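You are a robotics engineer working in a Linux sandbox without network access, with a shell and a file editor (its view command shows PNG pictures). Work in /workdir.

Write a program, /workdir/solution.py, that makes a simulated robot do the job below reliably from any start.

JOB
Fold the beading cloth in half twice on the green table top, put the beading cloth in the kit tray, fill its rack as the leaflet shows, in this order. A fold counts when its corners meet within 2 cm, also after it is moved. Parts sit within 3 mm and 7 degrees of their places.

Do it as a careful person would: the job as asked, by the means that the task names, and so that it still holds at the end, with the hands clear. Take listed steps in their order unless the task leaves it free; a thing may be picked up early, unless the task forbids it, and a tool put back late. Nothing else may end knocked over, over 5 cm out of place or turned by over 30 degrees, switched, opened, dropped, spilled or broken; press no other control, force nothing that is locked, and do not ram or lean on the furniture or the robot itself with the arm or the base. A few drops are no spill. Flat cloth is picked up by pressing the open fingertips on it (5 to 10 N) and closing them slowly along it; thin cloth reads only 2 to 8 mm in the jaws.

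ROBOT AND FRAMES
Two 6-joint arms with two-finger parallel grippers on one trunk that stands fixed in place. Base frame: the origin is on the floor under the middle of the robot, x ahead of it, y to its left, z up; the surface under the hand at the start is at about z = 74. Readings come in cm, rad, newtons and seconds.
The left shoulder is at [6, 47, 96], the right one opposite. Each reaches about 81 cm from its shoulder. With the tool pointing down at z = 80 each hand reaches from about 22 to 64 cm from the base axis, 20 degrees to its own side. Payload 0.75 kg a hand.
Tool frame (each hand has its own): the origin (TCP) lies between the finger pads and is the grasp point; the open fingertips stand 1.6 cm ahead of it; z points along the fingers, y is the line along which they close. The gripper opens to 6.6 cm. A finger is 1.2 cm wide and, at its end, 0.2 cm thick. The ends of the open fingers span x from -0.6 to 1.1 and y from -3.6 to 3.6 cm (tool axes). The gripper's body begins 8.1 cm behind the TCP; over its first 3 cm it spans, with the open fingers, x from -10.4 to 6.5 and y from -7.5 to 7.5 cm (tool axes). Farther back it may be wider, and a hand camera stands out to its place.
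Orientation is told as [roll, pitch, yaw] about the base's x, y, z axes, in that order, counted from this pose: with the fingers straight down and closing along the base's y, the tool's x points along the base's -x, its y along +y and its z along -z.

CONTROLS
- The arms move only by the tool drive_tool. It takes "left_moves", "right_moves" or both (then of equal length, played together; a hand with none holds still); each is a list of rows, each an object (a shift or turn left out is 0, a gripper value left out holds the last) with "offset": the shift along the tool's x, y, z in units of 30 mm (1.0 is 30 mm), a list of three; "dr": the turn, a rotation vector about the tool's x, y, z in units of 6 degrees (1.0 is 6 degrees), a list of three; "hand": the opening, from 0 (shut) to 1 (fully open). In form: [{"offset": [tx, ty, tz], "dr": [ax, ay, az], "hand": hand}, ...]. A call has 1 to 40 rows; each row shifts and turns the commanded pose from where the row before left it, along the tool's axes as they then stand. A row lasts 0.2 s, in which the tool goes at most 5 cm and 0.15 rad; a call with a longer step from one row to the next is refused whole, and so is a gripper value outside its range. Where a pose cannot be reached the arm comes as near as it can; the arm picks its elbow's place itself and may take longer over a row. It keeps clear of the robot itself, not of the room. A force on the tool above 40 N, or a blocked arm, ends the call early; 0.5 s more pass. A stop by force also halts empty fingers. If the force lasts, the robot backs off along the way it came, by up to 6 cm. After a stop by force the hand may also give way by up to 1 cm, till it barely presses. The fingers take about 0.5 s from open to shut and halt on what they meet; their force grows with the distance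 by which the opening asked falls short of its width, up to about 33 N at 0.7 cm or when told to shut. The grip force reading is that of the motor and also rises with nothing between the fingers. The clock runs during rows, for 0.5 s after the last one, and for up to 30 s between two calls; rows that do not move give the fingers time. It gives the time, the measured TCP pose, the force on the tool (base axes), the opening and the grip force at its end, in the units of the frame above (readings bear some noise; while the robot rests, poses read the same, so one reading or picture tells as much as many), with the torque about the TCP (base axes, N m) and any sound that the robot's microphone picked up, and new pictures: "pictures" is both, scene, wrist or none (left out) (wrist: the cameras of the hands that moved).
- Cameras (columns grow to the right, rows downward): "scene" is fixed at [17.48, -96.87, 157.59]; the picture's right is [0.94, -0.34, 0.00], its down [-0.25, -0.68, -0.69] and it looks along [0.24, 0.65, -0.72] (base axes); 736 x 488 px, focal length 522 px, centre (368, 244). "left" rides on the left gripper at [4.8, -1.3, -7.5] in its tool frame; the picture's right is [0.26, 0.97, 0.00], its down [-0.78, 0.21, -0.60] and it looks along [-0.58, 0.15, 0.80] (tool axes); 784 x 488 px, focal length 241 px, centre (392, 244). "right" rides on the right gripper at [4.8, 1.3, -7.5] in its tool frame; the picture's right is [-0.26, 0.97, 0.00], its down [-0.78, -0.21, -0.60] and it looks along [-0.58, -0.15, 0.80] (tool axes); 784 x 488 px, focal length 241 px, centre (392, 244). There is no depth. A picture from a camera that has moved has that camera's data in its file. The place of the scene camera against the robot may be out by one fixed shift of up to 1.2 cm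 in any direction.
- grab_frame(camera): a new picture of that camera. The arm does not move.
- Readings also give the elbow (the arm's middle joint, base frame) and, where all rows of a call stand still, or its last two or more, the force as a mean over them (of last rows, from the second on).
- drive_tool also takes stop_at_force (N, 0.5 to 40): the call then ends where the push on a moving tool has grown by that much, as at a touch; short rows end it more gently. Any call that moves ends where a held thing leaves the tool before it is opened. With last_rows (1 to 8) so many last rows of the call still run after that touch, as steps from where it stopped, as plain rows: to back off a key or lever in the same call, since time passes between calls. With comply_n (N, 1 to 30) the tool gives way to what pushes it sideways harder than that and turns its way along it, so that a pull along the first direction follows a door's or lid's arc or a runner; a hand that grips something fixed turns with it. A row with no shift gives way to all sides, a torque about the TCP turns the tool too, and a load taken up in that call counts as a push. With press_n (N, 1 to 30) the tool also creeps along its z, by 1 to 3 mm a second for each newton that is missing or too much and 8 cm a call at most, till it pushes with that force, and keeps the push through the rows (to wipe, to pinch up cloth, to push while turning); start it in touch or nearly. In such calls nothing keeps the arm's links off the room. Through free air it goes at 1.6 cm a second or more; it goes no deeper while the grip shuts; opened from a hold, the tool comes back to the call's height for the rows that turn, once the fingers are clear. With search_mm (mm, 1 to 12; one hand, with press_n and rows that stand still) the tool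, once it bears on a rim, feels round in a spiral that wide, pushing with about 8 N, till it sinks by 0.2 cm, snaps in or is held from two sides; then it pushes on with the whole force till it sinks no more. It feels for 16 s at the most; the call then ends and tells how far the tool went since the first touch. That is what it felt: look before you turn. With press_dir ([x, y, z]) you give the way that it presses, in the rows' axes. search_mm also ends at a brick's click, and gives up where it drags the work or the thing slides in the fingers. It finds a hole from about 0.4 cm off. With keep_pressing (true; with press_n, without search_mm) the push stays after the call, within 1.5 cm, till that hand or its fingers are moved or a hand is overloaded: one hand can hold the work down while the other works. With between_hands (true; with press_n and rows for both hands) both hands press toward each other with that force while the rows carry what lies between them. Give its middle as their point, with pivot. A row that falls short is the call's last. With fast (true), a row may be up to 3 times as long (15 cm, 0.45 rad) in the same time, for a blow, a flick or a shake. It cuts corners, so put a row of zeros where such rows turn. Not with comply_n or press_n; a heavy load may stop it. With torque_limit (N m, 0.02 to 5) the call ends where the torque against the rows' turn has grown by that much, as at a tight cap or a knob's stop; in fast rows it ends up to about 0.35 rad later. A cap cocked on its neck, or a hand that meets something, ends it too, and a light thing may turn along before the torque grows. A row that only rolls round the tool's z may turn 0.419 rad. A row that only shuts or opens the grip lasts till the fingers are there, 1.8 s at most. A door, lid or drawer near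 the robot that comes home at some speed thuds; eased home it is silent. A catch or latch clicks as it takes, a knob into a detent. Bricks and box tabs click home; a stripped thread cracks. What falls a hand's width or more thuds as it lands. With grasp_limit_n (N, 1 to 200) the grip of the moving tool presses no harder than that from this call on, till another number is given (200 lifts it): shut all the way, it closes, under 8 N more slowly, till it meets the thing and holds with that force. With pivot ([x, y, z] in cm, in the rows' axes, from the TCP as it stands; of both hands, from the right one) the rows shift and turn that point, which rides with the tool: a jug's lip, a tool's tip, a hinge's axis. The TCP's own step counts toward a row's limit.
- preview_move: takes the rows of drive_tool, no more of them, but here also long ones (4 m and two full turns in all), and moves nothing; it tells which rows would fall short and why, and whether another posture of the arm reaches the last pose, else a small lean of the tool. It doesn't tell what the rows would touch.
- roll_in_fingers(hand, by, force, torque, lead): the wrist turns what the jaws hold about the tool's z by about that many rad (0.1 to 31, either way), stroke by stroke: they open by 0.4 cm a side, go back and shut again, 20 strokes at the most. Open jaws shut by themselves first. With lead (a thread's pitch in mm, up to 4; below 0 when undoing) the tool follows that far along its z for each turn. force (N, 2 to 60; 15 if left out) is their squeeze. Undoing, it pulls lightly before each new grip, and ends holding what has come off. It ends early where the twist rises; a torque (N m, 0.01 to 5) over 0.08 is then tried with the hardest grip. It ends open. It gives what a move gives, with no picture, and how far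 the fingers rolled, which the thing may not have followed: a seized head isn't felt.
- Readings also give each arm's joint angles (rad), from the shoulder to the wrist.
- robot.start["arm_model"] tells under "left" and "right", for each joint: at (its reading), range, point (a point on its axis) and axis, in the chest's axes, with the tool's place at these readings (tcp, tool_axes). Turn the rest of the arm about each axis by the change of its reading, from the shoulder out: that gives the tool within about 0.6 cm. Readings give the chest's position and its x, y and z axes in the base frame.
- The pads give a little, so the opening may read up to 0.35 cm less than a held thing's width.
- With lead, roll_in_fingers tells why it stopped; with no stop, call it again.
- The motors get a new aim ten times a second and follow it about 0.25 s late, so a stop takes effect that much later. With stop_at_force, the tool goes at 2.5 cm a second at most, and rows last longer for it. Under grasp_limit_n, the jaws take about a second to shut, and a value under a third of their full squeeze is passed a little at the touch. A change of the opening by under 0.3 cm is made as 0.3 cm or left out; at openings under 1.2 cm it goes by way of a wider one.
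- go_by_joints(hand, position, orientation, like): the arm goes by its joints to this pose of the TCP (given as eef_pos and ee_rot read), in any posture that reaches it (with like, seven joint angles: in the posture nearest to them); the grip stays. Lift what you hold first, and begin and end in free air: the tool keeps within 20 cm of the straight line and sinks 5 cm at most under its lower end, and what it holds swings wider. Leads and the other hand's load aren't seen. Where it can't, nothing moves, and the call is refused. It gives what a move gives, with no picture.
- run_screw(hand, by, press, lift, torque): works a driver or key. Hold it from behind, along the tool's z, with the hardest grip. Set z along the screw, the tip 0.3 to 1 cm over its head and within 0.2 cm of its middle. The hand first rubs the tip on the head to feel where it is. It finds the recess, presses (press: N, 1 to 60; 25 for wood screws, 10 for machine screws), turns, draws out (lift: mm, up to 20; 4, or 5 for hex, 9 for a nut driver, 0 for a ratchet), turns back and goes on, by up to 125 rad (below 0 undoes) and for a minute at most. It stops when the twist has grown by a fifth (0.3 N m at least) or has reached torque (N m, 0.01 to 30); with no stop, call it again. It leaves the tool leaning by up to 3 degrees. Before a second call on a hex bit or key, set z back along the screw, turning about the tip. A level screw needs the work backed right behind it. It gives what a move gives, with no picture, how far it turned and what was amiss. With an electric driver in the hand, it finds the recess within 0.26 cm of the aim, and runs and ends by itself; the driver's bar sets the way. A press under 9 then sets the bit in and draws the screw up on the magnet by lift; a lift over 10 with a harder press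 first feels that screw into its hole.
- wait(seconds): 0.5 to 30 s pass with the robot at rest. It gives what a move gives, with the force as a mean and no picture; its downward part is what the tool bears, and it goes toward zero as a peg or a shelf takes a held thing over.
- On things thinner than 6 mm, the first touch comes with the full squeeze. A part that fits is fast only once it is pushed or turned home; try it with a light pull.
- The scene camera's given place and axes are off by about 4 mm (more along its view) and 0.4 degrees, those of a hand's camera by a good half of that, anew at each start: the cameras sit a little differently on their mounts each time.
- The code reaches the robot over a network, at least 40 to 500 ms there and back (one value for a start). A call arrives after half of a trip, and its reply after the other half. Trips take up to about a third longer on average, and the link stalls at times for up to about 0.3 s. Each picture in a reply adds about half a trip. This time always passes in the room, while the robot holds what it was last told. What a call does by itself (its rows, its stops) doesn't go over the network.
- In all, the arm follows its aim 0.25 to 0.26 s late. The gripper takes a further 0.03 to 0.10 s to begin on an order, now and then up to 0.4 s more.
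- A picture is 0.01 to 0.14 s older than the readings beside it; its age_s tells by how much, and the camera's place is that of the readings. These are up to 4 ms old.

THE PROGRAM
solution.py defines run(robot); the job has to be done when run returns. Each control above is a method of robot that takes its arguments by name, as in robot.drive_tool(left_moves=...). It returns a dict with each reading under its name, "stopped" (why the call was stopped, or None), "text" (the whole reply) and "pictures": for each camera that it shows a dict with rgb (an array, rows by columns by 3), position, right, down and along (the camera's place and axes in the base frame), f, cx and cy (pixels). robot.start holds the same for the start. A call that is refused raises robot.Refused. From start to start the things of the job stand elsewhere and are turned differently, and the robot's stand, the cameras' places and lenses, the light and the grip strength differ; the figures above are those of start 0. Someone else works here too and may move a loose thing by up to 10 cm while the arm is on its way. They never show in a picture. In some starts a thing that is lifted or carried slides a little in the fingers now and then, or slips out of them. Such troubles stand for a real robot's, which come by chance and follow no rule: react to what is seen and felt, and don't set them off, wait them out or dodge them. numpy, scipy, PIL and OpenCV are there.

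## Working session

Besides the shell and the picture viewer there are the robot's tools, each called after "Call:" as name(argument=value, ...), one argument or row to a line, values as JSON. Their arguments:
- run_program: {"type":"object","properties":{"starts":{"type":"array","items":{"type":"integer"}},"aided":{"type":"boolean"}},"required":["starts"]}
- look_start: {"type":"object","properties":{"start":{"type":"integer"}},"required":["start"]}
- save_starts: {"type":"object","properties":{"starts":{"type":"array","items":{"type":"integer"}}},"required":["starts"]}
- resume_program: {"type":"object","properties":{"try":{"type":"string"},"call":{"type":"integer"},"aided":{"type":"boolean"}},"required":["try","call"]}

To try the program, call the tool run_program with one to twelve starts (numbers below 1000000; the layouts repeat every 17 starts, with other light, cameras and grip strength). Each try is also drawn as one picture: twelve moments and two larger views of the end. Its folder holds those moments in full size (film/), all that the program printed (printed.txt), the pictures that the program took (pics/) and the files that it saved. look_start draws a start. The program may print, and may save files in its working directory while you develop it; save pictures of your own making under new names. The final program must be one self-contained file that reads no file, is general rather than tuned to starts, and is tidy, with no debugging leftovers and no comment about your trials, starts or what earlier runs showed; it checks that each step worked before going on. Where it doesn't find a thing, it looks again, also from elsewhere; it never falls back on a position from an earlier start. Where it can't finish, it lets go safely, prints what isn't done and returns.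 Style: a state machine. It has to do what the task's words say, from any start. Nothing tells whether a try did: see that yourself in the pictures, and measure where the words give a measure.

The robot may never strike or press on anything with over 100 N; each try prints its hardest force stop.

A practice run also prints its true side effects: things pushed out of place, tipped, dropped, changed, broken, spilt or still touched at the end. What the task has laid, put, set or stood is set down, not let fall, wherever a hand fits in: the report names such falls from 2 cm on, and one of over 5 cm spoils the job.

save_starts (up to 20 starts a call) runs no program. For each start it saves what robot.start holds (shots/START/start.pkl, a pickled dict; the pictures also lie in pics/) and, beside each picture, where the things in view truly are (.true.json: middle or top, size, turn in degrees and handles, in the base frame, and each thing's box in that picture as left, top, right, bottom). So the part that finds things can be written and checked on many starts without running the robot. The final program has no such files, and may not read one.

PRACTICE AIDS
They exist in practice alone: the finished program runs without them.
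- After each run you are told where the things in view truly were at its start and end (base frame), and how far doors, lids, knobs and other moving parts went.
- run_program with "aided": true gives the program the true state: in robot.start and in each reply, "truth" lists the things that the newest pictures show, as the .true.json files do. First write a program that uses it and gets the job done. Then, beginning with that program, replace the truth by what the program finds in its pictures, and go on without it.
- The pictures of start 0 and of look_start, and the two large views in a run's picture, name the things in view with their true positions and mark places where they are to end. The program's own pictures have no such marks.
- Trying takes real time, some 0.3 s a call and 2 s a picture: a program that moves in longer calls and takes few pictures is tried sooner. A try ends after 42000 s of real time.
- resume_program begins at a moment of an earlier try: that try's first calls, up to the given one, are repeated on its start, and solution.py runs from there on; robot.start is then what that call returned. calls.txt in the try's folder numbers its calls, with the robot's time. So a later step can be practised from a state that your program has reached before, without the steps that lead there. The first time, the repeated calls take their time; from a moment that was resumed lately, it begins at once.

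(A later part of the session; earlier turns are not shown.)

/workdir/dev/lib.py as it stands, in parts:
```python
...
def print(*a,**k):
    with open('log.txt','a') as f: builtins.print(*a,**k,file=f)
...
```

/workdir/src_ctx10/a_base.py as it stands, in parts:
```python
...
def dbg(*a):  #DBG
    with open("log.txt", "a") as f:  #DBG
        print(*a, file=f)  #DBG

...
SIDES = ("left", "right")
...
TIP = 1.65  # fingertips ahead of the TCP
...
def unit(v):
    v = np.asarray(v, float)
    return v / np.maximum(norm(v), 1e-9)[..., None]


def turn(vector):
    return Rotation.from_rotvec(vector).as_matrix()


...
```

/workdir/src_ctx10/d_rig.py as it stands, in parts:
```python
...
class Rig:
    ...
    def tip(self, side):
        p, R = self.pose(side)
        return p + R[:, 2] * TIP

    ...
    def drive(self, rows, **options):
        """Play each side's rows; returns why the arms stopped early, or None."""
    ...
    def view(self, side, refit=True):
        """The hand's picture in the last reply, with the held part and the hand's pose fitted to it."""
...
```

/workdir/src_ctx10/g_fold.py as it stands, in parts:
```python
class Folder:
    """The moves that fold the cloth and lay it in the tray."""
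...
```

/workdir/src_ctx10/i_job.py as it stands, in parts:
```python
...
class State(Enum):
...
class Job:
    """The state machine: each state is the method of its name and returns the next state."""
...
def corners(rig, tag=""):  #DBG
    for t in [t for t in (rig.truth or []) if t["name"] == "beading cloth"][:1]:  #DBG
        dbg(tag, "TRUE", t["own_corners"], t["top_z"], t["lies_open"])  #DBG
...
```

```bash
cd /workdir; ls runs/037_start4006/film runs/037_start4006/pics | head -60; cat dev/load.py; cat mont.py; cat sc.py; head -30 runs/037_start4006/calls.txt | cut -c1-150
```

```text
runs/037_start4006/film:
00_0s.png
01_21s.png
02_46s.png
03_71s.png
04_100s.png
05_132s.png
06_181s.png
07_232s.png
08_289s.png
09_361s.png
10_447s.png
11_531s.png

runs/037_start4006/pics:
000_left.json
000_left.png
000_right.json
000_right.png
000_scene.json
000_scene.png
001_left.json
001_left.png
001_right.json
001_right.png
001_scene.json
001_scene.png
002_left.json
002_left.png
002_right.json
002_right.png
003_left.json
003_left.png
003_right.json
003_right.png
018_left.json
018_left.png
018_right.json
018_right.png
029_right.json
029_right.png
030_right.json
030_right.png
037_right.json
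037_right.png
044_right.json
044_right.png
060_right.json
060_right.png
061_left.json
061_left.png
061_right.json
061_right.png
062_left.json
062_left.png
064_left.json
064_left.png
065_left.json
065_left.png
066_left.json
import glob,sys,os
src=''.join(open(f).read() for f in sorted(glob.glob('/workdir/src/*.py')))
exec(compile(src,'all','exec'),globals())
def dbg(*a):
    if VERB: print(*a)
VERB=False
def readpose(r,h): return np.array(r[h+'_eef_pos']),Rotation.from_euler('xyz',r[h+'_ee_rot']).as_matrix()@POINTING_DOWN
def mkview(W,r,h):
    v=View(r['pictures'][h]); v.centre,v.axes=W.mount[h]
    for sg in(1,-1):
        for hull in FINGER_HULLS: cv2.fillConvexPoly(v.blind,cv2.convexHull(np.round(v.pixel(place_finger(hull,r[h+'_opening'],sg))).astype(np.int32)),1)
    v.blind=cv2.dilate(v.blind,np.ones((5,5),np.uint8))
    v.tool=W.true_pose(h,*readpose(r,h)); v.centre,v.axes=W.camera(h,*v.tool)
    return v
def draw(v):
    im=v.rgb.astype(np.uint8).copy(); im[v.blind>0,2]=120
    if hasattr(v,'fit'):
        for u in v.fit[3]: cv2.circle(im,tuple(np.round(u).astype(int).tolist()),1,(255,0,255),-1)
        for u in v.fit[4]: cv2.circle(im,tuple(np.round(u).astype(int).tolist()),2,(255,0,0),-1)
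    return im
def sheet(ims,cols,sc,out='/workdir/v/a.png'):
    ims=[cv2.resize(i,None,fx=sc,fy=sc,interpolation=cv2.INTER_AREA if sc<1 else cv2.INTER_CUBIC) for i in ims]
    ims+=[ims[0]*0]*(-len(ims)%cols)
    cv2.imwrite(out,np.vstack([np.hstack(ims[i:i+cols]) for i in range(0,len(ims),cols)])[...,::-1])
def loadview(f):
    d=pickle.load(open(f,'rb')); v=View(d['pic']); v.centre,v.axes,v.tool=d['centre'],d['axes'],d['tool']
    v.blind=np.unpackbits(d['blind'])[:v.blind.size].reshape(v.blind.shape); v.d=d; v.W=World(); v.W.__dict__.update(d['world']); return v
def toolview(f):
    v=loadview(f); v.centre,v.axes=v.W.mount[v.d['side']]; return v
import sys
from PIL import Image, ImageDraw
# mont.py out cols scale files...
out,cols,sc=sys.argv[1],int(sys.argv[2]),float(sys.argv[3]); fs=sys.argv[4:]
ims=[Image.open(f).convert('RGB') for f in fs]
w=int(max(i.width for i in ims)*sc); h=int(max(i.height for i in ims)*sc)
M=Image.new('RGB',(w*cols,h*((len(ims)+cols-1)//cols)))
for k,(i,f) in enumerate(zip(ims,fs)):
    i=i.resize((int(i.width*sc),int(i.height*sc)),Image.LANCZOS)
    d=ImageDraw.Draw(i); t='/'.join(f.split('/')[-3:]).replace('pics/','').replace('film/','')[-34:]; d.rectangle((0,0,6*len(t)+4,12),fill=(0,0,0)); d.text((2,0),t,fill=(255,255,0))
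    M.paste(i,((k%cols)*w,(k//cols)*h))
M.save(out)
import sys,glob,json,numpy as np,cv2
# sc.py RUN k1,k2.. x,y,z half cols size starts...: crops of scene pictures round a point
run,ks,pt,half,cols,size=sys.argv[1:7]; pt=np.array(pt.split(','),float); half=float(half); cols=int(cols); size=int(size); ims=[]
for s in sys.argv[7:]:
    F=sorted(glob.glob(f'runs/{run}_start{s}/pics/*_scene.png')); c=json.load(open(F[0][:-3]+'json'))
    q=np.array([c['right'],c['down'],c['along']])@(pt-c['position']); u=q[:2]/q[2]*c['f']+[c['cx'],c['cy']]; h=half/q[2]*c['f']; k=size/2/h
    for j in ks.split(','):
        try: f=F[int(j)]
        except IndexError: ims.append(np.zeros((size*3//4,size,3),np.uint8)); continue
        im=cv2.warpAffine(cv2.imread(f),np.array([[k,0,size/2-k*u[0]],[0,k,size*3/8-k*u[1]]]),(size,size*3//4),flags=cv2.INTER_CUBIC)
        cv2.putText(im,f'{s}/{f[-13:-10]}',(2,12),0,0.45,(0,255,255),1); ims.append(im)
ims+=[ims[0]*0]*(-len(ims)%cols)
cv2.imwrite('v/a.png',np.vstack([np.hstack(ims[i:i+cols]) for i in range(0,len(ims),cols)]))
1 0.9 s drive_tool
2 4.7 s drive_tool
3 9.4 s drive_tool
4 12.2 s drive_tool
5 13.9 s drive_tool
6 15.6 s drive_tool
7 17.5 s drive_tool
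8 20.9 s drive_tool
9 26.6 s drive_tool
10 30.9 s drive_tool
11 33.7 s drive_tool
12 35.6 s drive_tool
13 37.9 s drive_tool
14 40.5 s drive_tool
15 41.5 s drive_tool
16 43.2 s drive_tool
17 44.9 s drive_tool
18 46.4 s drive_tool
19 48.4 s drive_tool
20 52.5 s drive_tool
21 55.6 s drive_tool
22 57.7 s drive_tool
23 60.1 s drive_tool
24 61.4 s drive_tool
25 62.5 s drive_tool
26 65.2 s drive_tool
27 67.2 s drive_tool
28 70.7 s drive_tool
29 72.6 s drive_tool
30 74.1 s drive_tool
```

```bash
cd /workdir; cat src/a_base* src/b_view* src/d_rig*
```

```text
"""Fold the beading cloth twice, lay it in the kit tray and fill the tray's rack.

The arms' readings are several degrees off, so each hand calibrates itself on
the edges of the table and the tray, and every grasp and insertion is guided
by the hand's own camera.  Lengths are in cm and in the base frame.
"""
from collections import Counter
from enum import Enum, auto
from functools import cached_property

import cv2
import numpy as np
from scipy.spatial.transform import Rotation
import pickle, time  #DBG
T0 = time.time()  #DBG
np.set_printoptions(precision=2, suppress=True, linewidth=170)  #DBG
def dbg(*a):  #DBG
    with open("log.txt", "a") as f:  #DBG
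        print(*a, file=f)  #DBG

# ---------------------------------------------------------------- the robot

SIDES = ("left", "right")
SIGN = {"left": 1.0, "right": -1.0}
AHEAD, LEFT, UP = np.eye(3)
POINTING_DOWN = np.diag([-1.0, 1.0, -1.0])
UPPER_ARM, FOREARM, HAND = 30.58, 30.0, 19.97
JAW = 6.6  # widest opening
TIP = 1.65  # fingertips ahead of the TCP
PAD = np.array([0.25, 0.0, 0.8])  # the middle between the pads
USUAL_POSTURE = [0.65, 0.3, 0.0, 1.4, 0.0, 1.45, 0.65]
PARKED = {side: (np.array([31.0, 29.0 * SIGN[side], 96.0]), POINTING_DOWN) for side in SIDES}

# The right hand's camera in its tool frame; the left one is its mirror image.
CAMERA_AT = np.array([4.76, 1.27, -7.52])
CAMERA_AXES = np.array([[-0.2555, 0.9668, 0.0], [-0.7756, -0.205, -0.597], [-0.5772, -0.1525, 0.8022]]).T

# The +y finger of a shut hand: its straight edges, and two hulls that cover it.
FINGER_EDGES = np.array([[[0.764, 0.063, 1.730], [1.310, 1.359, -1.068]],
                         [[-0.189, 0.012, 1.559], [-2.084, 0.532, -3.722]]])
FINGER_HULLS = (np.array([[0.76, 0.06, 1.75], [-0.19, 0.0, 1.58], [1.9, 2.5, -3.9], [-2.55, 0.6, -5.7],
                          [-2.0, 0.9, -6.0], [1.9, 0.6, -4.5], [-1.9, 2.4, -3.9]]),
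                np.array([[2.3, 2.9, -4.2], [2.4, 1.9, -4.25], [2.95, 2.2, -5.07], [2.86, 2.5, -5.3],
                          [2.6, 2.65, -5.7], [2.1, 2.65, -7.0], [-2.0, 0.9, -6.0], [-2.0, 0.9, -9.0],
                          [-2.0, 2.9, -4.2]]))

# The undersides of the gripper's rail, camera and housing.
BODY_HULLS = tuple(np.array([[x, y, z] for x in xs for y in (-half, half)])
                   for xs, half, z in (((-3.5, 3.5), 7.5, -8.0), ((3.5, 6.5), 3.5, -7.0), ((-10.4, -3.5), 2.5, -10.0)))

# --------------------------------------------------------------- the things

TABLE_Z = 74.0
TABLE_HALF = np.array([30.0, 60.0])

# The tray's frame starts at the middle of the rack's outer edge, x into the tray.
TRAY_LENGTH, TRAY_HALF, RACK_DEPTH = 32.0, 12.0, 8.0
RACK_Z, RIM_Z, TRAY_FLOOR_Z = TABLE_Z + 2.5, TABLE_Z + 2.1, TABLE_Z + 0.5
WELL, WELL_HALF = np.array([20.0, 0.0]), 11.3  # where the cloth goes
RACK_X, PIN_Y, PIN_Z = 3.53, -5.23, RACK_Z + 4.6
HOLES = {"red tube": (9.91, 1.25), "green tube": (6.02, 1.25), "blue tube": (2.135, 1.25),
         "needle case": (-1.555, 0.84), "wax": (-9.49, 1.79)}  # y and radius

# Each part's place (y, height of its foot, height of the way in), in the order of the leaflet's steps.
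SEATS = {**{name: (HOLES[name][0], RACK_Z - 1.85, RACK_Z) for name in list(HOLES)[:4]},
         "purple bobbin": (PIN_Y, RACK_Z - 0.1, PIN_Z), "black bobbin": (PIN_Y, RACK_Z + 2.1, PIN_Z),
         "wax": (HOLES["wax"][0], RACK_Z - 1.85, RACK_Z)}

# Each part's height and its sections (from, to, radius, look).
SHAPES = {**{f"{colour} tube": (6.4, ((0.23, 5.23, 1.1, f"{colour} beads"), (5.23, 6.3, 1.22, colour)))
             for colour in ("red", "green", "blue")},
          "needle case": (6.5, ((0.28, 6.3, 0.775, "brown"),)),
          **{f"{colour} bobbin": (2.2, ((0.26, 1.8, 1.37, colour), (1.8, 2.18, 1.35, "white")))
             for colour in ("purple", "black")},
          "wax": (3.4, ((0.15, 3.23, 1.73, "yellow"),)),
          "pin": (4.6, ((0.0, 4.6, 0.35, "brown"),))}

CLOTH_SIDE = 32.3


class Trouble(Exception):
    """A step did not work out and the job cannot go on."""


class Interrupted(Exception):
    """A move was cut short, or a held thing has left the fingers: time to look again."""


# ----------------------------------------------------------------- geometry

def norm(v):
    return np.linalg.norm(v, axis=-1)


def unit(v):
    v = np.asarray(v, float)
    return v / np.maximum(norm(v), 1e-9)[..., None]


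def turn(vector):
    return Rotation.from_rotvec(vector).as_matrix()


def turn_between(a, b):
    """Rotation vector, in the outer frame, that takes orientation a to b."""
    return Rotation.from_matrix(b @ a.T).as_rotvec()


def turn_onto(a, b):
    """The least rotation that takes direction a to b."""
    return turn(unit(np.cross(a, b)) * np.arccos(np.clip(a @ b, -1, 1)))


def heading(v):
    return float(np.arctan2(v[1], v[0]))


def toward(angle):
    return np.array([np.cos(angle), np.sin(angle), 0.0])


def wrap(angle, period=2 * np.pi):
    return (angle + period / 2) % period - period / 2


def at_height(p, z):
    return np.array([p[0], p[1], z], float)


def attitude(yaw, lean=0.0, lean_to=0.0):
    """Tool axes with this yaw, the fingers leaning from straight down toward heading lean_to."""
    return turn(np.cross(toward(lean_to), UP) * lean) @ turn(UP * yaw) @ POINTING_DOWN


def circle(centre, radius, axis=UP, count=24):
    """Points and tangents of a circle that runs anticlockwise about its axis."""
    u = unit(np.cross([0.31, 0.95, 0.02], axis))
    v = np.cross(axis, u)
    a = np.linspace(0, 2 * np.pi, count, endpoint=False)[:, None]
    return centre + radius * (np.cos(a) * u + np.sin(a) * v), np.cos(a) * v - np.sin(a) * u


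def segment(a, b, count):
    """Points and tangents along a straight edge."""
    a, b = np.asarray(a, float), np.asarray(b, float)
    t = (np.arange(count)[:, None] + 0.5) / count
    return a + t * (b - a), np.tile(unit(b - a), (count, 1))


def from_frame(frame, points):
    """Points given in a frame (x, y, yaw) on the table, as seen in the base frame."""
    return np.asarray(points, float) @ turn(UP * frame[2]).T + [frame[0], frame[1], 0.0]


def into_frame(frame, points):
    return (np.asarray(points, float) - [frame[0], frame[1], 0.0]) @ turn(UP * frame[2])


def shoulder(side):
    return np.array([6.0, 47.0 * SIGN[side], 96.0])


def stretch(side, p, R):
    """Distance from shoulder to wrist that this tool pose needs."""
    return float(norm(p - R[:, 2] * HAND - shoulder(side)))


def reaching(side, tip, R, axis, most=57.5):
    """A pose with the fingertips at tip, leaning about axis just enough to be in reach."""
    for angle in np.radians(np.arange(0, 61, 2)):
        poses = [(tip - Q[:, 2] * TIP, Q) for Q in (turn(axis * s * angle) @ R for s in (1, -1))]
        best = min(poses, key=lambda pose: stretch(side, *pose))
        if stretch(side, *best) < most:
            break
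    return best


def arm_joints(side, p, R):
    """Axes and places of the six joints for a tool pose."""
    base, wrist = shoulder(side), p - R[:, 2] * HAND
    across = unit(np.cross(UP, wrist - base))
    span = min(stretch(side, p, R), UPPER_ARM + FOREARM - 0.01)
    rise = np.arccos((UPPER_ARM ** 2 + span ** 2 - FOREARM ** 2) / (2 * UPPER_ARM * span))
    elbow = base + UPPER_ARM * turn(-across * rise) @ unit(wrist - base)
    forearm = unit(wrist - elbow)
    axes = [UP, across, across, forearm, unit(np.cross(forearm, R[:, 2])), R[:, 2]]
    return np.array(axes), np.array([base, base, elbow, wrist, wrist, wrist])


def wrist_is_easy(side, p, R):
    """Whether this tool pose keeps the wrist clear of its straight, singular posture and of its stops."""
    _, across, _, forearm, bend, _ = arm_joints(side, p, R)[0]
    return -0.45 < forearm @ R[:, 2] < 0.93 and bend @ across > -0.3 and bend @ R[:, 1] > -0.6


def project(points, centre, axes, lens):
    q = (np.asarray(points, float) - centre) @ axes
    return q[..., :2] / np.maximum(q[..., 2:], 0.3) * lens[0] + lens[1:]


def robust_fit(misfit, x, mean, precision, scale, rounds=4):
    """Gauss-Newton on misfit(x) with Cauchy weights and a Gaussian prior.

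    Returns x and the information that the misfits alone hold about it.
    """
    information = np.zeros_like(precision)
    for _ in range(rounds):
        e = misfit(x)
        J = np.array([misfit(x + d) - e for d in np.eye(len(x)) * 1e-5]).T / 1e-5
        w = 1.0 / (scale ** 2 + e ** 2)
        information = J.T @ (J * w[:, None])
        x = x - np.linalg.solve(information + precision, J.T @ (e * w) + precision @ (x - mean))
    return x, information


# ----------------------------------------------------------------- pictures

def sample(image, uv):
    """Bilinear samples of an image at an array of pixel positions."""
    uv = np.asarray(uv, np.float32)
    flat = uv.reshape(uv.shape[0], -1, 2)
    out = cv2.remap(image, flat[..., 0], flat[..., 1], cv2.INTER_LINEAR, borderMode=cv2.BORDER_REPLICATE)
    return out.reshape(uv.shape[:-1] + image.shape[2:])


def scan(image, uv, normal, reach):
    """Find the steepest rise of an image along each normal, within reach pixels.

    For a colour image it is the steepest change.  Returns offsets and strengths.
    """
    reach = np.broadcast_to(reach, len(uv))[:, None]
    far = np.ceil(reach.max()) + 1.5
    s = np.arange(-far, far + 0.1, 0.5)
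    along = normal[:, None, ::-1] * [-1, 1]
    line = uv[:, None] + normal[:, None] * s[None, :, None]
    profile = sum(sample(image, line + k * along) for k in (-1, 0, 1)) / 3
    rise, s = profile[:, 4:] - profile[:, :-4], s[2:-2]
    if rise.ndim == 3:
        rise = norm(rise)
    best = np.argmax(rise * (1 - 0.4 * (s / reach) ** 2) * (abs(s) <= reach), axis=1).clip(1, len(s) - 2)
    a, b, c = (rise[np.arange(len(uv)), best + k] for k in (-1, 0, 1))
    shift = np.clip(0.5 * (a - c) / np.minimum(a - 2 * b + c, -1e-6), -1, 1)
    return s[best] + 0.5 * shift, b * ((b >= a) & (b >= c))


class View:
    """A picture with its camera's pose and its colours measured against the table's green."""

    def __init__(self, picture, green=(-0.085, -0.2)):
        self.lens = np.array([picture["f"], picture["cx"] - 0.5, picture["cy"] - 0.5])
        self.centre = np.array(picture["position"], float)
        self.axes = np.array([picture["right"], picture["down"], picture["along"]], float).T
        self.rgb = cv2.GaussianBlur(picture["rgb"].astype(np.float32), (0, 0), 0.7)
        log = np.log(self.rgb + 10)
        red, blue = log[..., 0] - log[..., 1], log[..., 2] - log[..., 1]
        for width in (0.1, 0.05):
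            table = (abs(red - green[0]) < 0.7 * width) & (abs(blue - green[1]) < width) & (self.rgb[..., 1] > 70)
            if table.sum() > 3000:
                green = (float(np.median(red[table])), float(np.median(blue[table])))
        self.green = green
        self.level = float(np.median(self.rgb[..., 1][table])) if table.sum() > 3000 else 170.0
        self.glare = np.clip((self.rgb[..., 0] - 244) / 9, 0, 1)  # where the red is clipped, it is truly stronger
        self.red, self.blue, self.light = red - green[0] + 0.12 * self.glare, blue - green[1], log.mean(axis=2)
        self.tint = np.minimum(np.hypot(self.red, 0.7 * self.blue), 0.2)
        self.blind = np.zeros(red.shape, np.uint8)
        self.slid = False  # whether the held part shows elsewhere than before
        self.rack_fit, self.tray_share = 0, 0.0  # how many hole edges, and what share of the tray's, were found

    def pixel(self, points):
        return project(points, self.centre, self.axes, self.lens)

    def on_plane(self, uv, z):
        """Where the rays of these pixels meet the level plane at height z."""
        uv = np.asarray(uv, float)
        ray = np.concatenate([(uv - self.lens[1:]) / self.lens[0], np.ones(uv.shape[:-1] + (1,))], -1) @ self.axes.T
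        return self.centre + ray * (z - self.centre[2]) / np.minimum(ray[..., 2:], -1e-3)

    def open_at(self, uv):
        """Which pixels lie in the picture and clear of the fingers."""
        u, v = np.round(uv[..., 0]).astype(int), np.round(uv[..., 1]).astype(int)
        rows, columns = self.blind.shape
        inside = (u > 2) & (u < columns - 3) & (v > 2) & (v < rows - 3)
        return inside & (self.blind[v.clip(0, rows - 1), u.clip(0, columns - 1)] == 0)

    def sees(self, points):
        return self.open_at(self.pixel(points)) & ((points - self.centre) @ self.axes[:, 2] > 1.5)

    def edge_normals(self, points, tangents):
        """Pixels of edge points and the normals to their left in the picture."""
        uv = self.pixel(points)
        along = unit(self.pixel(points + 0.01 * tangents) - uv)
        return uv, along[:, ::-1] * [1, -1]

    def from_above(self, image, grid):
        """An image resampled at a grid of points, and where the grid is in sight."""
        return sample(image.astype(np.float32), self.pixel(grid)), self.sees(grid)

    def is_table(self):
        return (self.tint < 0.075) & (self.rgb[..., 1] > 0.25 * self.level)

    def is_cloth(self):
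        r, b = self.red, self.blue
        return (r > 0.36) & (b < -0.2 + 0.11 * self.glare) & (r - b > 0.75 - 0.25 * self.glare) & (r + b < 0.55) & (r + b > -0.2)

    def is_wood(self):
        r, b = self.red, self.blue
        return (r > 0.085) & (r < 0.4) & (b < 0.08 + 0.08 * self.glare) & (self.rgb[..., 1] > 0.4 * self.level)

    @cached_property
    def looks(self):
        """For each look that a part can have: 1 where a pixel has it, down to -1 where it has not."""
        r, b = self.red, self.blue
        bright = np.log((self.rgb.max(axis=2) + 10) / (self.level + 10))
        shade, ochre = self.is_table() & (bright < -0.2), (r > 0.08) & (r < 0.42 + 0.12 * self.glare)
        tests = {  # the plain colour, then what a glint or the glass makes of it
            "red": ((r > 0.62) & (b > -0.12), (r > 0.28) & (b > 0.05) & (b < 0.3)),
            "green": ((r < -0.25) & (b < -0.12) & (bright > -0.8), (r < -0.09) & (b < -0.02)),
            "blue": ((b > 0.38) & (r < 0.05) & (bright > -0.8), (b > 0.3) & (r < 0.05)),
            "purple": ((r > 0.18) & (b > 0.3), False),
            "yellow": ((b < -0.3) & ochre, (b < -0.17) & ochre & (bright > 0)),
            "white": ((r > 0.05) & (r < 0.2) & (b > 0.02) & (b < 0.25) & (bright > -0.7) | (self.rgb.min(axis=2) > 235), False),
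            "black": ((bright < -1.0) & (abs(r) < 0.2) & (abs(b) < 0.22), False),
            "brown": ((r > 0.08) & (r < 0.6) & (b > -0.4) & (b < 0.17) & (bright < -0.3),
                      (r > 0.12) & (r < 0.6) & (abs(b) < 0.17) & (bright < 0.05)),
            "red beads": ((r > 0.06) & (abs(b) < 0.25), False),
            "green beads": ((r < -0.05) & (b < -0.03), False),
            "blue beads": ((b > 0.05) & (r < 0.06), False)}
        looks = {}
        for look, (plain, faint) in tests.items():
            mirrors = shade & (look == "brown" or look.endswith("beads"))
            looks[look] = np.select([plain, faint & ~plain, mirrors], [1.0, 0.5, -0.15], -1.0).astype(np.float32)
        return looks


def level_grid(low, high, cell, z):
    """Points of a level grid, rows along x and columns along y."""
    x, y = np.meshgrid(np.arange(low[0], high[0], cell), np.arange(low[1], high[1], cell), indexing="ij")
    return np.stack([x, y, np.full(x.shape, z)], axis=-1)


def place_finger(points, opening, sign):
    return (points + [0.0, opening / 2, 0.0]) * [1.0, sign, 1.0]


def mounted_camera(side, error):
    """A hand camera's place and axes in the tool frame, given the error of its mount."""
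    mirror = np.array([1.0, -SIGN[side], 1.0])
    axes = mirror[:, None] * CAMERA_AXES * [mirror[1], 1.0, 1.0]
    return CAMERA_AT * mirror + error[:3], turn(error[3:]) @ Rotation.from_matrix(axes).as_matrix()


def fit_mount(side, shots):
    """The error of a camera's mount, from the finger edges in (view, opening) pairs."""
    error = np.zeros(6)
    precision = np.diag(np.array([0.2, 0.2, 0.2, 0.003, 0.003, 0.003]) ** -2.0)
    for reach in (14, 9, 5, 3, 2):
        found = []
        for view, opening in shots:
            view.centre, view.axes = mounted_camera(side, error)
            for sign in (1, -1):
                edges = place_finger(FINGER_EDGES, opening, sign)
                for a, b in (*edges, edges[:, 0]):
                    points, tangents = segment(a, b, int(3 + 4 * norm(b - a)))
                    uv, normal = view.edge_normals(points, tangents)
                    normal *= np.sign(normal[0] @ (uv[0] - view.pixel(edges.mean(axis=(0, 1)))))
                    offset, strength = scan(np.log(view.rgb.mean(axis=2) + 40), uv, normal, reach)
                    found.append(np.hstack([points, uv + normal * offset[:, None], normal])[strength > 0.15])
        points, uv, normal = np.split(np.vstack(found), [3, 5], axis=1)
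        error, _ = robust_fit(
            lambda e: ((project(points, *mounted_camera(side, e), shots[0][0].lens) - uv) * normal).sum(axis=1),
            error, np.zeros(6), precision, reach / 4)
    return error


# ------------------------------------------------------------------- motion

class Rig:
    """Both arms, moved in true poses, and their calibrated cameras."""

    def __init__(self, robot):
        self.robot, self.reply, self.world = robot, robot.start, World()
        self.green = {side: (-0.085, -0.2) for side in SIDES}
        self.aim = {side: self.reading(side) for side in SIDES}  # the commanded poses, as read
        self.held = dict.fromkeys(SIDES)  # the part in each hand, in the tool frame
        self.calls = 0  #DBG
        self.truth = robot.start.get("truth")  #DBG

    def reading(self, side):
        R = Rotation.from_euler("xyz", self.reply[side + "_ee_rot"]).as_matrix() @ POINTING_DOWN
        return np.array(self.reply[side + "_eef_pos"]), R

    def pose(self, side):
        return self.world.true_pose(side, *self.reading(side))

    def tip(self, side):
        p, R = self.pose(side)
        return p + R[:, 2] * TIP

    def opening(self, side):
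        return self.reply[side + "_opening"]

    def row_axes(self, side, direction):
        """A true direction in the axes of the hand's rows."""
        p, R = self.pose(side)
        (a, Q), (b, _) = (self.world.read_pose(side, q, R) for q in (p, p + direction))
        return Q.T @ (b - a)

    def catch_up(self, *sides):
        """Count further moves from where the hands have got to, so that their sag is made up for."""
        for side in sides:
            self.aim[side] = self.reading(side)

    def drive(self, rows, **options):
        """Play each side's rows; returns why the arms stopped early, or None."""
        count = max(len(r) for r in rows.values())
        for first in range(0, count, 40):
            chunk = {side: (r + [{}] * (count - len(r)))[first:first + 40] for side, r in rows.items()}
            extras = {key: value for key, value in options.items() if key != "pictures" or first + 40 >= count}
            self.reply = self.robot.drive_tool(**{side + "_moves": r for side, r in chunk.items()}, **extras)
            stopped = self.reply["stopped"]
            for side, played in chunk.items():
                p, R = self.aim[side]
                for row in played:
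                    p, R = p + R @ row.get("offset", (0, 0, 0)) * 3, R @ turn(np.radians(row.get("dr", (0, 0, 0))) * 6)
                q, Q = self.reading(side)
                behind = max(norm(p - q), 15 * norm(turn_between(Q, R)))
                self.aim[side] = (q, Q) if stopped or "press_n" in options or behind > 2.5 else (p, R)
                if behind > 4.0 and "press_n" not in options:
                    stopped = stopped or f"the {side} arm fell short"
                    dbg("SHORT", side, p - q, np.degrees(turn_between(Q, R)), self.reply[side + "_joint angles"], self.reply["text"][:300].replace("\n", " "))  #DBG
            self.calls += 1  #DBG
            self.truth = self.reply.get("truth") or self.truth  #DBG
            dbg(f"  [{self.calls}] t{self.reply['t']} w{time.time() - T0:.0f} n{count}", *[f"{s[0]} {self.pose(s)[0]} {np.degrees(self.pose(s)[1][2, 1]):.2f} F{self.reply[s + '_wrist_force'][2]} T{(self.pose(s)[1].T @ self.reply[s + '_torque'])[0]:.2f} o{self.opening(s)} g{self.reply[s + '_gripper_force']}" for s in rows], *options.keys(), self.reply["stopped"] or "")  #DBG
            for side, part in self.held.items():
                if part and self.opening(side) < part.radius:
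                    self.held[side] = None
                    raise Interrupted(f"the {part.name} has slipped out")
            if stopped:
                break
        return stopped

    def rows(self, ways, step=3.5, jaw=None):
        """Rows that take the hands together through their lists of true poses.

        A pose may have the jaws' opening as a third item; jaw sets it at once.
        """
        rows = {side: [] for side in ways}
        now = {side: self.aim[side] for side in ways}
        width = {side: self.opening(side) for side in ways}
        for stage in zip(*ways.values()):
            goals = {side: self.world.read_pose(side, *pose[:2]) for side, pose in zip(ways, stage)}
            legs = {side: (p - now[side][0], now[side][1].T @ turn_between(now[side][1], R)) for side, (p, R) in goals.items()}
            count = int(max(np.ceil(max(norm(d) / step, norm(w) / min(0.14, 0.05 * step), 1)) for d, w in legs.values()))
            for (side, (d, w)), pose in zip(legs.items(), stage):
                for i in range(count):
                    R = now[side][1] @ turn(w * i / count)
                    row = {"offset": (R.T @ d / count / 3).tolist(), "dr": (np.degrees(w) / count / 6).tolist()}
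                    if len(pose) > 2:
                        row["hand"] = float(np.clip(np.interp(i + 1, [0, count], [width[side], pose[2]]) / JAW, 0, 1))
                    elif jaw is not None:
                        row["hand"] = float(np.clip(jaw / JAW, 0, 1))
                    rows[side].append(row)
                width[side] = pose[2] if len(pose) > 2 else width[side]
            now = goals
        return rows

    def move(self, ways, step=3.5, jaw=None, rest=0, **options):
        stopped = self.drive({side: r + [{}] * rest for side, r in self.rows(ways, step, jaw).items()}, **options)
        if stopped:
            raise Interrupted(stopped)

    def untangle(self, side):
        """Park an arm by its joints if its wrist has flipped over or is near a stop."""
        *_, roll, bend, twist = self.reply[side + "_joint angles"]
        if abs(roll) > 1.9 or bend < 0.3 or abs(twist) > 2.95:
            p, R = self.world.read_pose(side, *PARKED[side])
            angles = Rotation.from_matrix(R @ POINTING_DOWN).as_euler("xyz")
            self.reply = self.robot.go_by_joints(hand=side, position=p.tolist(), orientation=angles.tolist(), like=USUAL_POSTURE)
            self.catch_up(side)
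            self.calls += 1; dbg("UNTANGLED", side, self.pose(side)[0], self.reply[side + "_joint angles"], self.reply["text"][:200].replace("\n", " "))  #DBG

    def jaws(self, side, width, **options):
        return self.drive({side: [{"hand": float(np.clip(width / JAW, 0, 1))}] * 2}, **options)

    def press(self, rows, force, **options):
        """Play each side's rows, or so many still ones, while the hands press straight down."""
        down = np.mean([self.row_axes(side, -UP) for side in rows], axis=0)
        rows = {side: [{}] * r if isinstance(r, int) else r for side, r in rows.items()}
        return self.drive(rows, press_n=force, press_dir=unit(down).tolist(), **options)

    @staticmethod
    def backed_off(side, p, R, rise):
        """A pose a little above this one, from which every joint comes down the same way."""
        axes, places = arm_joints(side, p, R)
        J = np.vstack([np.cross(axes, p - places).T, axes.T])
        back = np.linalg.lstsq(J, np.r_[UP * rise, 0, 0, 0], rcond=1e-3)[0]
        back[[1, 2, 4]] = np.where(back[[1, 2, 4]] < 0, -1, 1) * np.maximum(abs(back[[1, 2, 4]]), 0.018)
        back[[0, 3, 5]] = 0.014, -0.025, 0.03
        d, w = np.split(J @ back, 2)
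        return p + d, turn(w) @ R

    def settle(self, goals, within=0.15, tries=4, rise=1.0, **options):
        """Bring the hands exactly to their true poses; returns whether they are there.

        Each try comes down the same way, so friction holds the joints back
        alike and even a very small correction is followed.
        """
        for _ in range(tries):
            backs = {side: self.backed_off(side, p, R, rise) for side, (p, R) in goals.items()}
            ways = {side: [backs[side], backs[side], goal, goal, goal] for side, goal in goals.items()}
            self.move(ways, step=2.5, **options)
            self.catch_up(*goals)
            dbg("     settle", {s[0]: (p - self.pose(s)[0], np.degrees(turn_between(self.pose(s)[1], R))) for s, (p, R) in goals.items()})  #DBG
            goals = {side: (p, R) for side, (p, R) in goals.items()
                     if max(norm(p - self.pose(side)[0]), 20 * norm(turn_between(self.pose(side)[1], R))) > within}
            if not goals:
                return True
        return False

    def view(self, side, refit=True):
        """The hand's picture in the last reply, with the held part and the hand's pose fitted to it."""
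        if side not in self.reply["pictures"]:
            raise Interrupted("no picture came")
        view = View(self.reply["pictures"][side], self.green[side])
        self.green[side] = view.green
        view.centre, view.axes = self.world.mount[side]
        for sign in (1, -1):
            for hull in FINGER_HULLS:
                outline = np.round(view.pixel(place_finger(hull, self.opening(side), sign))).astype(np.int32)
                cv2.fillConvexPoly(view.blind, cv2.convexHull(outline), 1)
        view.blind = cv2.dilate(view.blind, np.ones((5, 5), np.uint8))
        fingers = np.packbits(view.blind)  #DBG
        if self.held[side]:
            view.slid = not self.held[side].trace(view) > (0.85 if refit else 0.45) * self.held[side].score > 0
            dbg("     held?", "%.2f of %.2f" % (self.held[side].trace(view), self.held[side].score))  #DBG
            if view.slid and refit:
                self.held[side] = in_the_jaws(self.held[side], view)
            self.held[side].cover(view, 0.08)
        view.tool = self.pose(side)
        view.centre, view.axes = self.world.camera(side, *view.tool)
        if self.world.table_found:
            blind = view.blind.copy()
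            for part in self.world.on_rack():
                part.cover(view, 0.25)
            self.world.locate(side, view, *self.reading(side))
            view.blind = blind
            dbg("     view", side, getattr(view, "fit", [0] * 3)[:3], view.rack_fit, "%.2f" % view.tray_share, view.surprise[:3], np.degrees(view.surprise[3:6]), view.surprise[9:])  #DBG
        pickle.dump(dict(side=side, pic=self.reply["pictures"][side], centre=view.centre, axes=view.axes, tool=view.tool, blind=fingers, opening=self.opening(side), reading=self.reading(side), truth=self.truth, world=self.world.__dict__, held=self.held[side] and self.held[side].__dict__, fit=getattr(view, "fit", None)), open(f"v{self.calls:03d}_{side}.pkl", "wb"))  #DBG
        return view

    def look(self, ways, **options):
        """Move, come to rest and return each moved hand's view."""
        self.move(ways, pictures="wrist", **{"rest": 2, **options})
        return {side: self.view(side) for side in ways}
```

```bash
cd /workdir; R=runs/037_start4006; python3 mont.py v/a.png 2 0.9 $R/pics/003_left.png $R/pics/003_right.png $R/pics/018_left.png $R/pics/018_right.png $R/film/01_21s.png $R/film/02_46s.png; python3 - <<'E'
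import pickle
for f in ('v002_right','v003_right','v013_right'):
    d=pickle.load(open('runs/037_start4006/%s.pkl'%f,'rb'))
    print(f,[ (t['own_corners'],t.get('top_z')) for t in d['truth'] if t['name']=='beading cloth'])
E
```

```text
v002_right [([[32.2, 16.0, 74.1], [33.8, -16.3, 74.1], [66.1, -15.3, 74.1], [64.5, 16.9, 74.1]], 74.3)]
v003_right [([[32.2, 16.0, 74.1], [33.8, -16.3, 74.1], [66.1, -15.3, 74.1], [64.5, 16.9, 74.1]], 74.3)]
v013_right [([[35.2, 13.5, 74.1], [33.7, -18.7, 74.3], [34.0, -21.7, 74.1], [31.6, 10.5, 74.1]], 76.0)]
```

View /workdir/v/a.png

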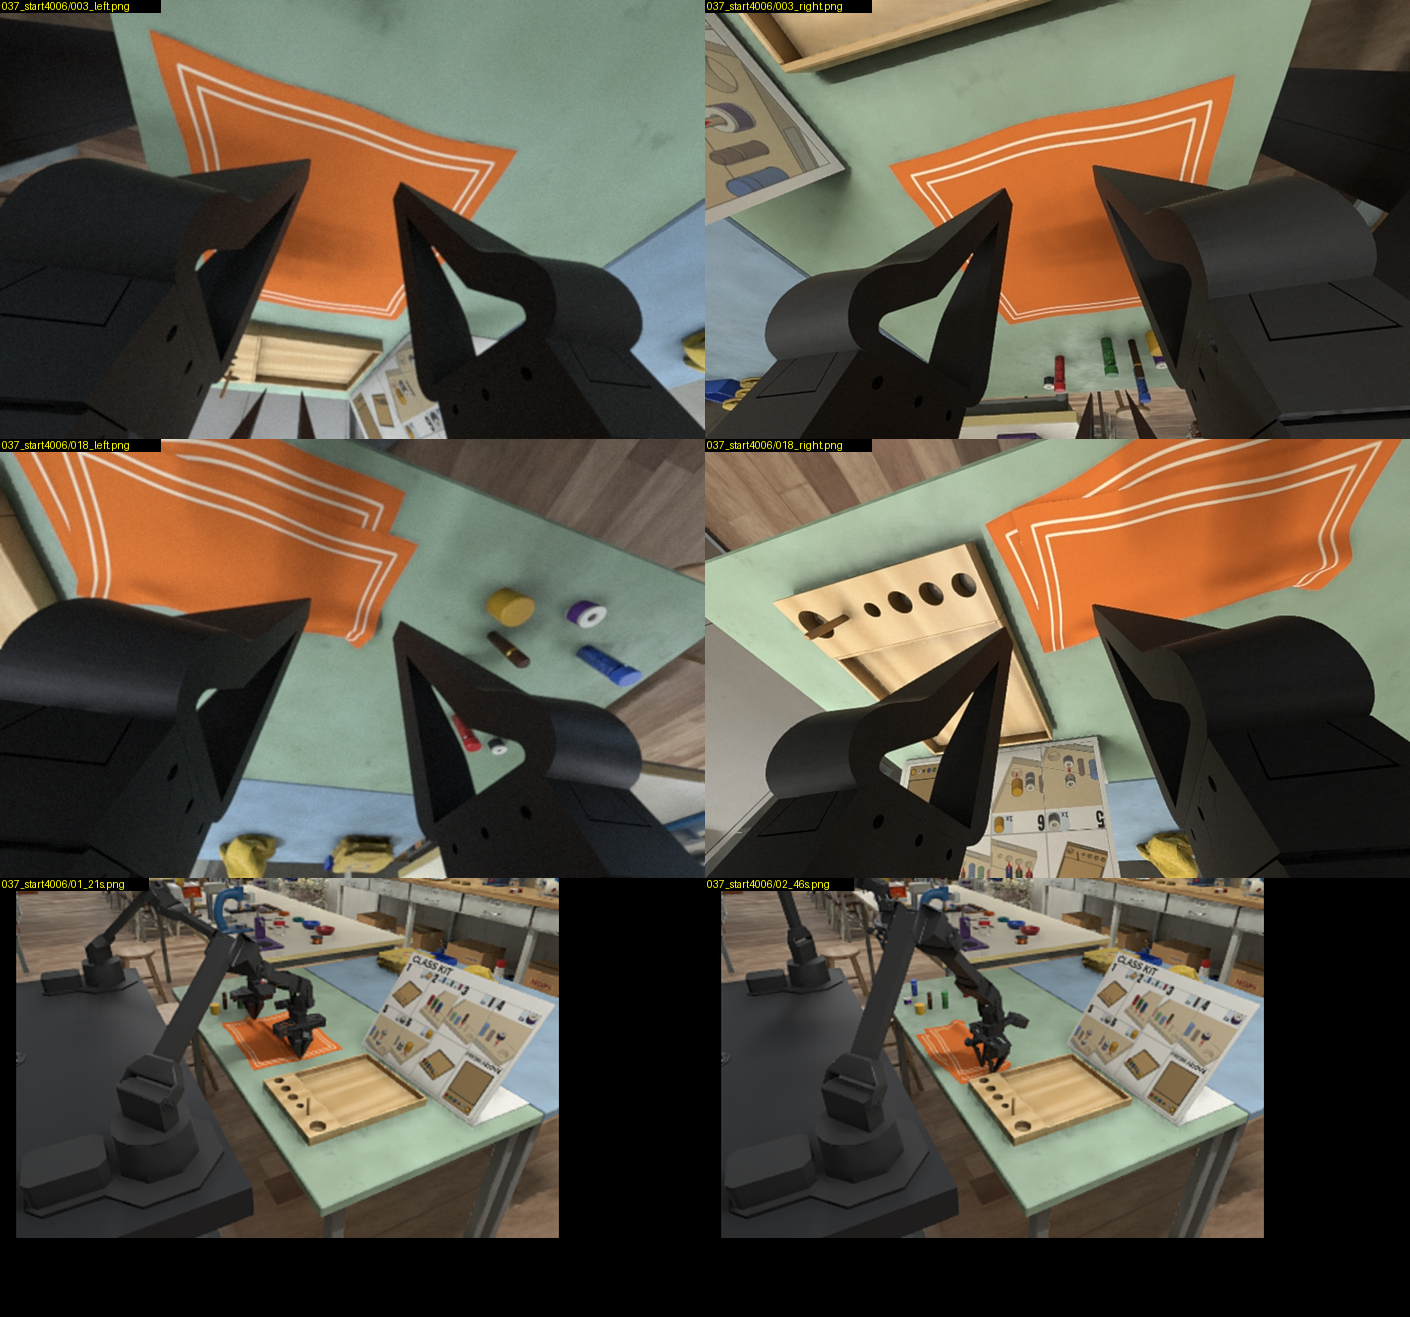

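```bash
cd /workdir; cat build.py; cat e23.py | head -40; cat smoke.py | head -30; cat lint.py | head -40; du -sh runs
```

```text
#!/usr/bin/env python3
import glob,sys,re
src=''.join(open(f).read() for f in sorted(glob.glob('/workdir/src/*.py')))
if sys.argv[1:]==['final']:
    src=''.join(l for l in src.splitlines(True) if not l.rstrip().endswith('#DBG'))
    src=re.sub(r'\n{4,}','\n\n\n',src).rstrip()+'\n'
elif sys.argv[1:]:
    src+='\n'+open(sys.argv[1]).read()
import os; os.system("rm -rf /workdir/vars/*")
compile(src,'solution.py','exec'); open('/workdir/solution.py','w').write(src)
import os
START=int(os.getcwd().split('start')[-1])
if START>=3000 and START<4000:
    VICTIMS=[('red tube','purple bobbin'),('needle case','wax'),('green tube','black bobbin'),('blue tube','needle case')][START%4]
    _pick=Job.pick; DONE=set()
    def pick(self):
        name=self.part; h,rig=self.handler,self.rig
        side=h.pick(name)
        if side and name in VICTIMS and name not in DONE:
            DONE.add(name); p,R=rig.pose(side)
            spot=at_height(p,TABLE_Z) if START%2 else h.clear_spots()[0]+LEFT*8
            poses=[]
            for yaw in np.radians(np.arange(0,360,15)):
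                Q=attitude(yaw,np.radians(58),yaw+np.pi); poses.append((spot+UP*7.0,Q))
                Q=attitude(yaw,np.radians(58),yaw); poses.append((spot+UP*7.0,Q))
            pose=h.easiest(side,poses,4,name)
            dbg('KNOCK',name,pose is not None)
            if pose:
                h.travel(side,*pose); rig.held[side]=None; rig.jaws(side,JAW); rig.drive({side:[{}]*8})
        return State.NEXT_PART
    Job.pick=pick
# replays a start's first reply for every call: catches crashes on the way into the job
import os,pickle,sys
os.makedirs('/tmp/smoke_start3000',exist_ok=True); os.chdir('/tmp/smoke_start3000')
for f in os.listdir('.'): os.remove(f)
exec(open('/workdir/solution.py').read())
class Fake:
    class Refused(Exception): pass
    def __init__(s): s.start=pickle.load(open('/workdir/shots/0/start.pkl','rb')); s.r=dict(s.start); s.n=0
    def drive_tool(s,**k):
        s.n+=1
        if s.n>14: raise SystemExit('smoke ok')
        s.r=dict(s.r)
        for side in SIDES:
            R=Rotation.from_euler('xyz',s.r[side+'_ee_rot']).as_matrix()@POINTING_DOWN; p=np.array(s.r[side+'_eef_pos'])
            for row in k.get(side+'_moves',[]): p,R=p+R@row.get('offset',(0,0,0))*3,R@turn(np.radians(row.get('dr',(0,0,0)))*6)
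            s.r[side+'_eef_pos']=p.tolist(); s.r[side+'_ee_rot']=Rotation.from_matrix(R@POINTING_DOWN).as_euler('xyz').tolist()
        return s.r
try: run(Fake())
finally: os.system('grep -s -E "CRASH|SHORT" log.txt | cut -c1-600 | head -12')
import ast,builtins,symtable,re
src=open('/workdir/solution.py').read(); tree=ast.parse(src); top=symtable.symtable(src,'s','exec')
known={s.get_name() for s in top.get_symbols() if s.is_assigned() or s.is_imported() or s.is_namespace()}|set(dir(builtins))
def walk(t):
    for s in t.get_symbols():
        if s.is_global() and s.is_referenced() and s.get_name() not in known: print('UNDEFINED',s.get_name(),'in',t.get_name())
    for c in t.get_children(): walk(c)
walk(top)
nodes=list(ast.walk(tree))
stored={n.attr for n in nodes if isinstance(n,ast.Attribute) and isinstance(n.ctx,ast.Store)}|{n.name for n in nodes if isinstance(n,(ast.FunctionDef,ast.ClassDef))}
stored|={t.id for c in nodes if isinstance(c,(ast.ClassDef,ast.Module)) for a in c.body if isinstance(a,ast.Assign) for x in a.targets for t in ast.walk(x) if isinstance(t,ast.Name)}
used={n.attr for n in nodes if isinstance(n,ast.Attribute) and isinstance(n.ctx,ast.Load)}|{n.id for n in nodes if isinstance(n,ast.Name) and isinstance(n.ctx,ast.Load)}
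for n in nodes:
    if isinstance(n,ast.Attribute) and isinstance(n.ctx,ast.Load):
        base=ast.unparse(n.value).split('.')[-1]
        if base in('self','rig','world','handler','folder','view','part','cloth','packet','strip','seen','State') and n.attr not in stored and not n.attr.startswith('__') and n.attr not in('all','any','sum','name','mean'): print('no attr',base,n.attr,n.lineno)
states={s.lower() for s in re.findall(r'(\w+) = auto\(\)',src)}
print('unused',sorted(stored-used-states-{'run','__init__'}))
for f in nodes:
    if isinstance(f,ast.FunctionDef):
        w={n.id for n in ast.walk(f) if isinstance(n,ast.Name) and isinstance(n.ctx,ast.Store)}|{a.arg for a in f.args.args}
        r={n.id for n in ast.walk(f) if isinstance(n,ast.Name) and isinstance(n.ctx,ast.Load)}
        if w-r-{'_','self'}: print('unused local',f.name,w-r-{'_','self'})
print('long',[i+1 for i,l in enumerate(src.split('\n')) if len(l)>132 and not l.endswith('#DBG')])
3.1G	runs
```

```bash
cd /workdir; cat > e24.py <<'E'
import os
START=int(os.getcwd().split('start')[-1])
_gather=Folder.gather; TILTS=[(0,0),(0,0),((-1,1)[START%2]*0.9,(-1,1)[START//2%2]*1.4),((-1,1)[START//2%2]*1.4,(1,-1)[START%2]*0.9),(0,0)]
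def snap(rig,tag):
    rig.drive({s:[{}] for s in SIDES},pictures='wrist')
    for s in SIDES:
        st=rig.world.state.copy(),rig.world.spread.copy(); rig.view(s); rig.world.state,rig.world.spread=st
    dbg(tag,rig.calls,rig.tip('left'),rig.tip('right')); corners(rig,tag)
def gather(self,grips):
    t=TILTS.pop(0); line=unit(grips['left'][0]-grips['right'][0]); rig=self.rig
    corners(rig,'BEFORE %.1f %.1f'%t)
    g={s:(p+R[:,2]*TIP-(turn(line*np.radians(a))@R)[:,2]*TIP,turn(line*np.radians(a))@R) for (s,(p,R)),a in zip(grips.items(),t)}
    ok=_gather(self,g); snap(rig,'PINCH')
    return ok and not TILTS
Folder.gather=gather
Job.TRIES[State.FIRST_FOLD]=9
Job.second_fold=lambda self: State.FINISH
Job.finish=lambda self: None
E
./build.py e24.py; python3 lint.py; OMP_NUM_THREADS=1 python3 smoke.py; rm -f runs/031_*/v*.pkl; rm -rf runs/0[012]*/pics runs/0[012]*/film; du -sh runs
```

```text
unused ['info', 'pairs', 'why']
long [1888]
Stopping: the step 'find tray' keeps failing.
1.9G	runs
```

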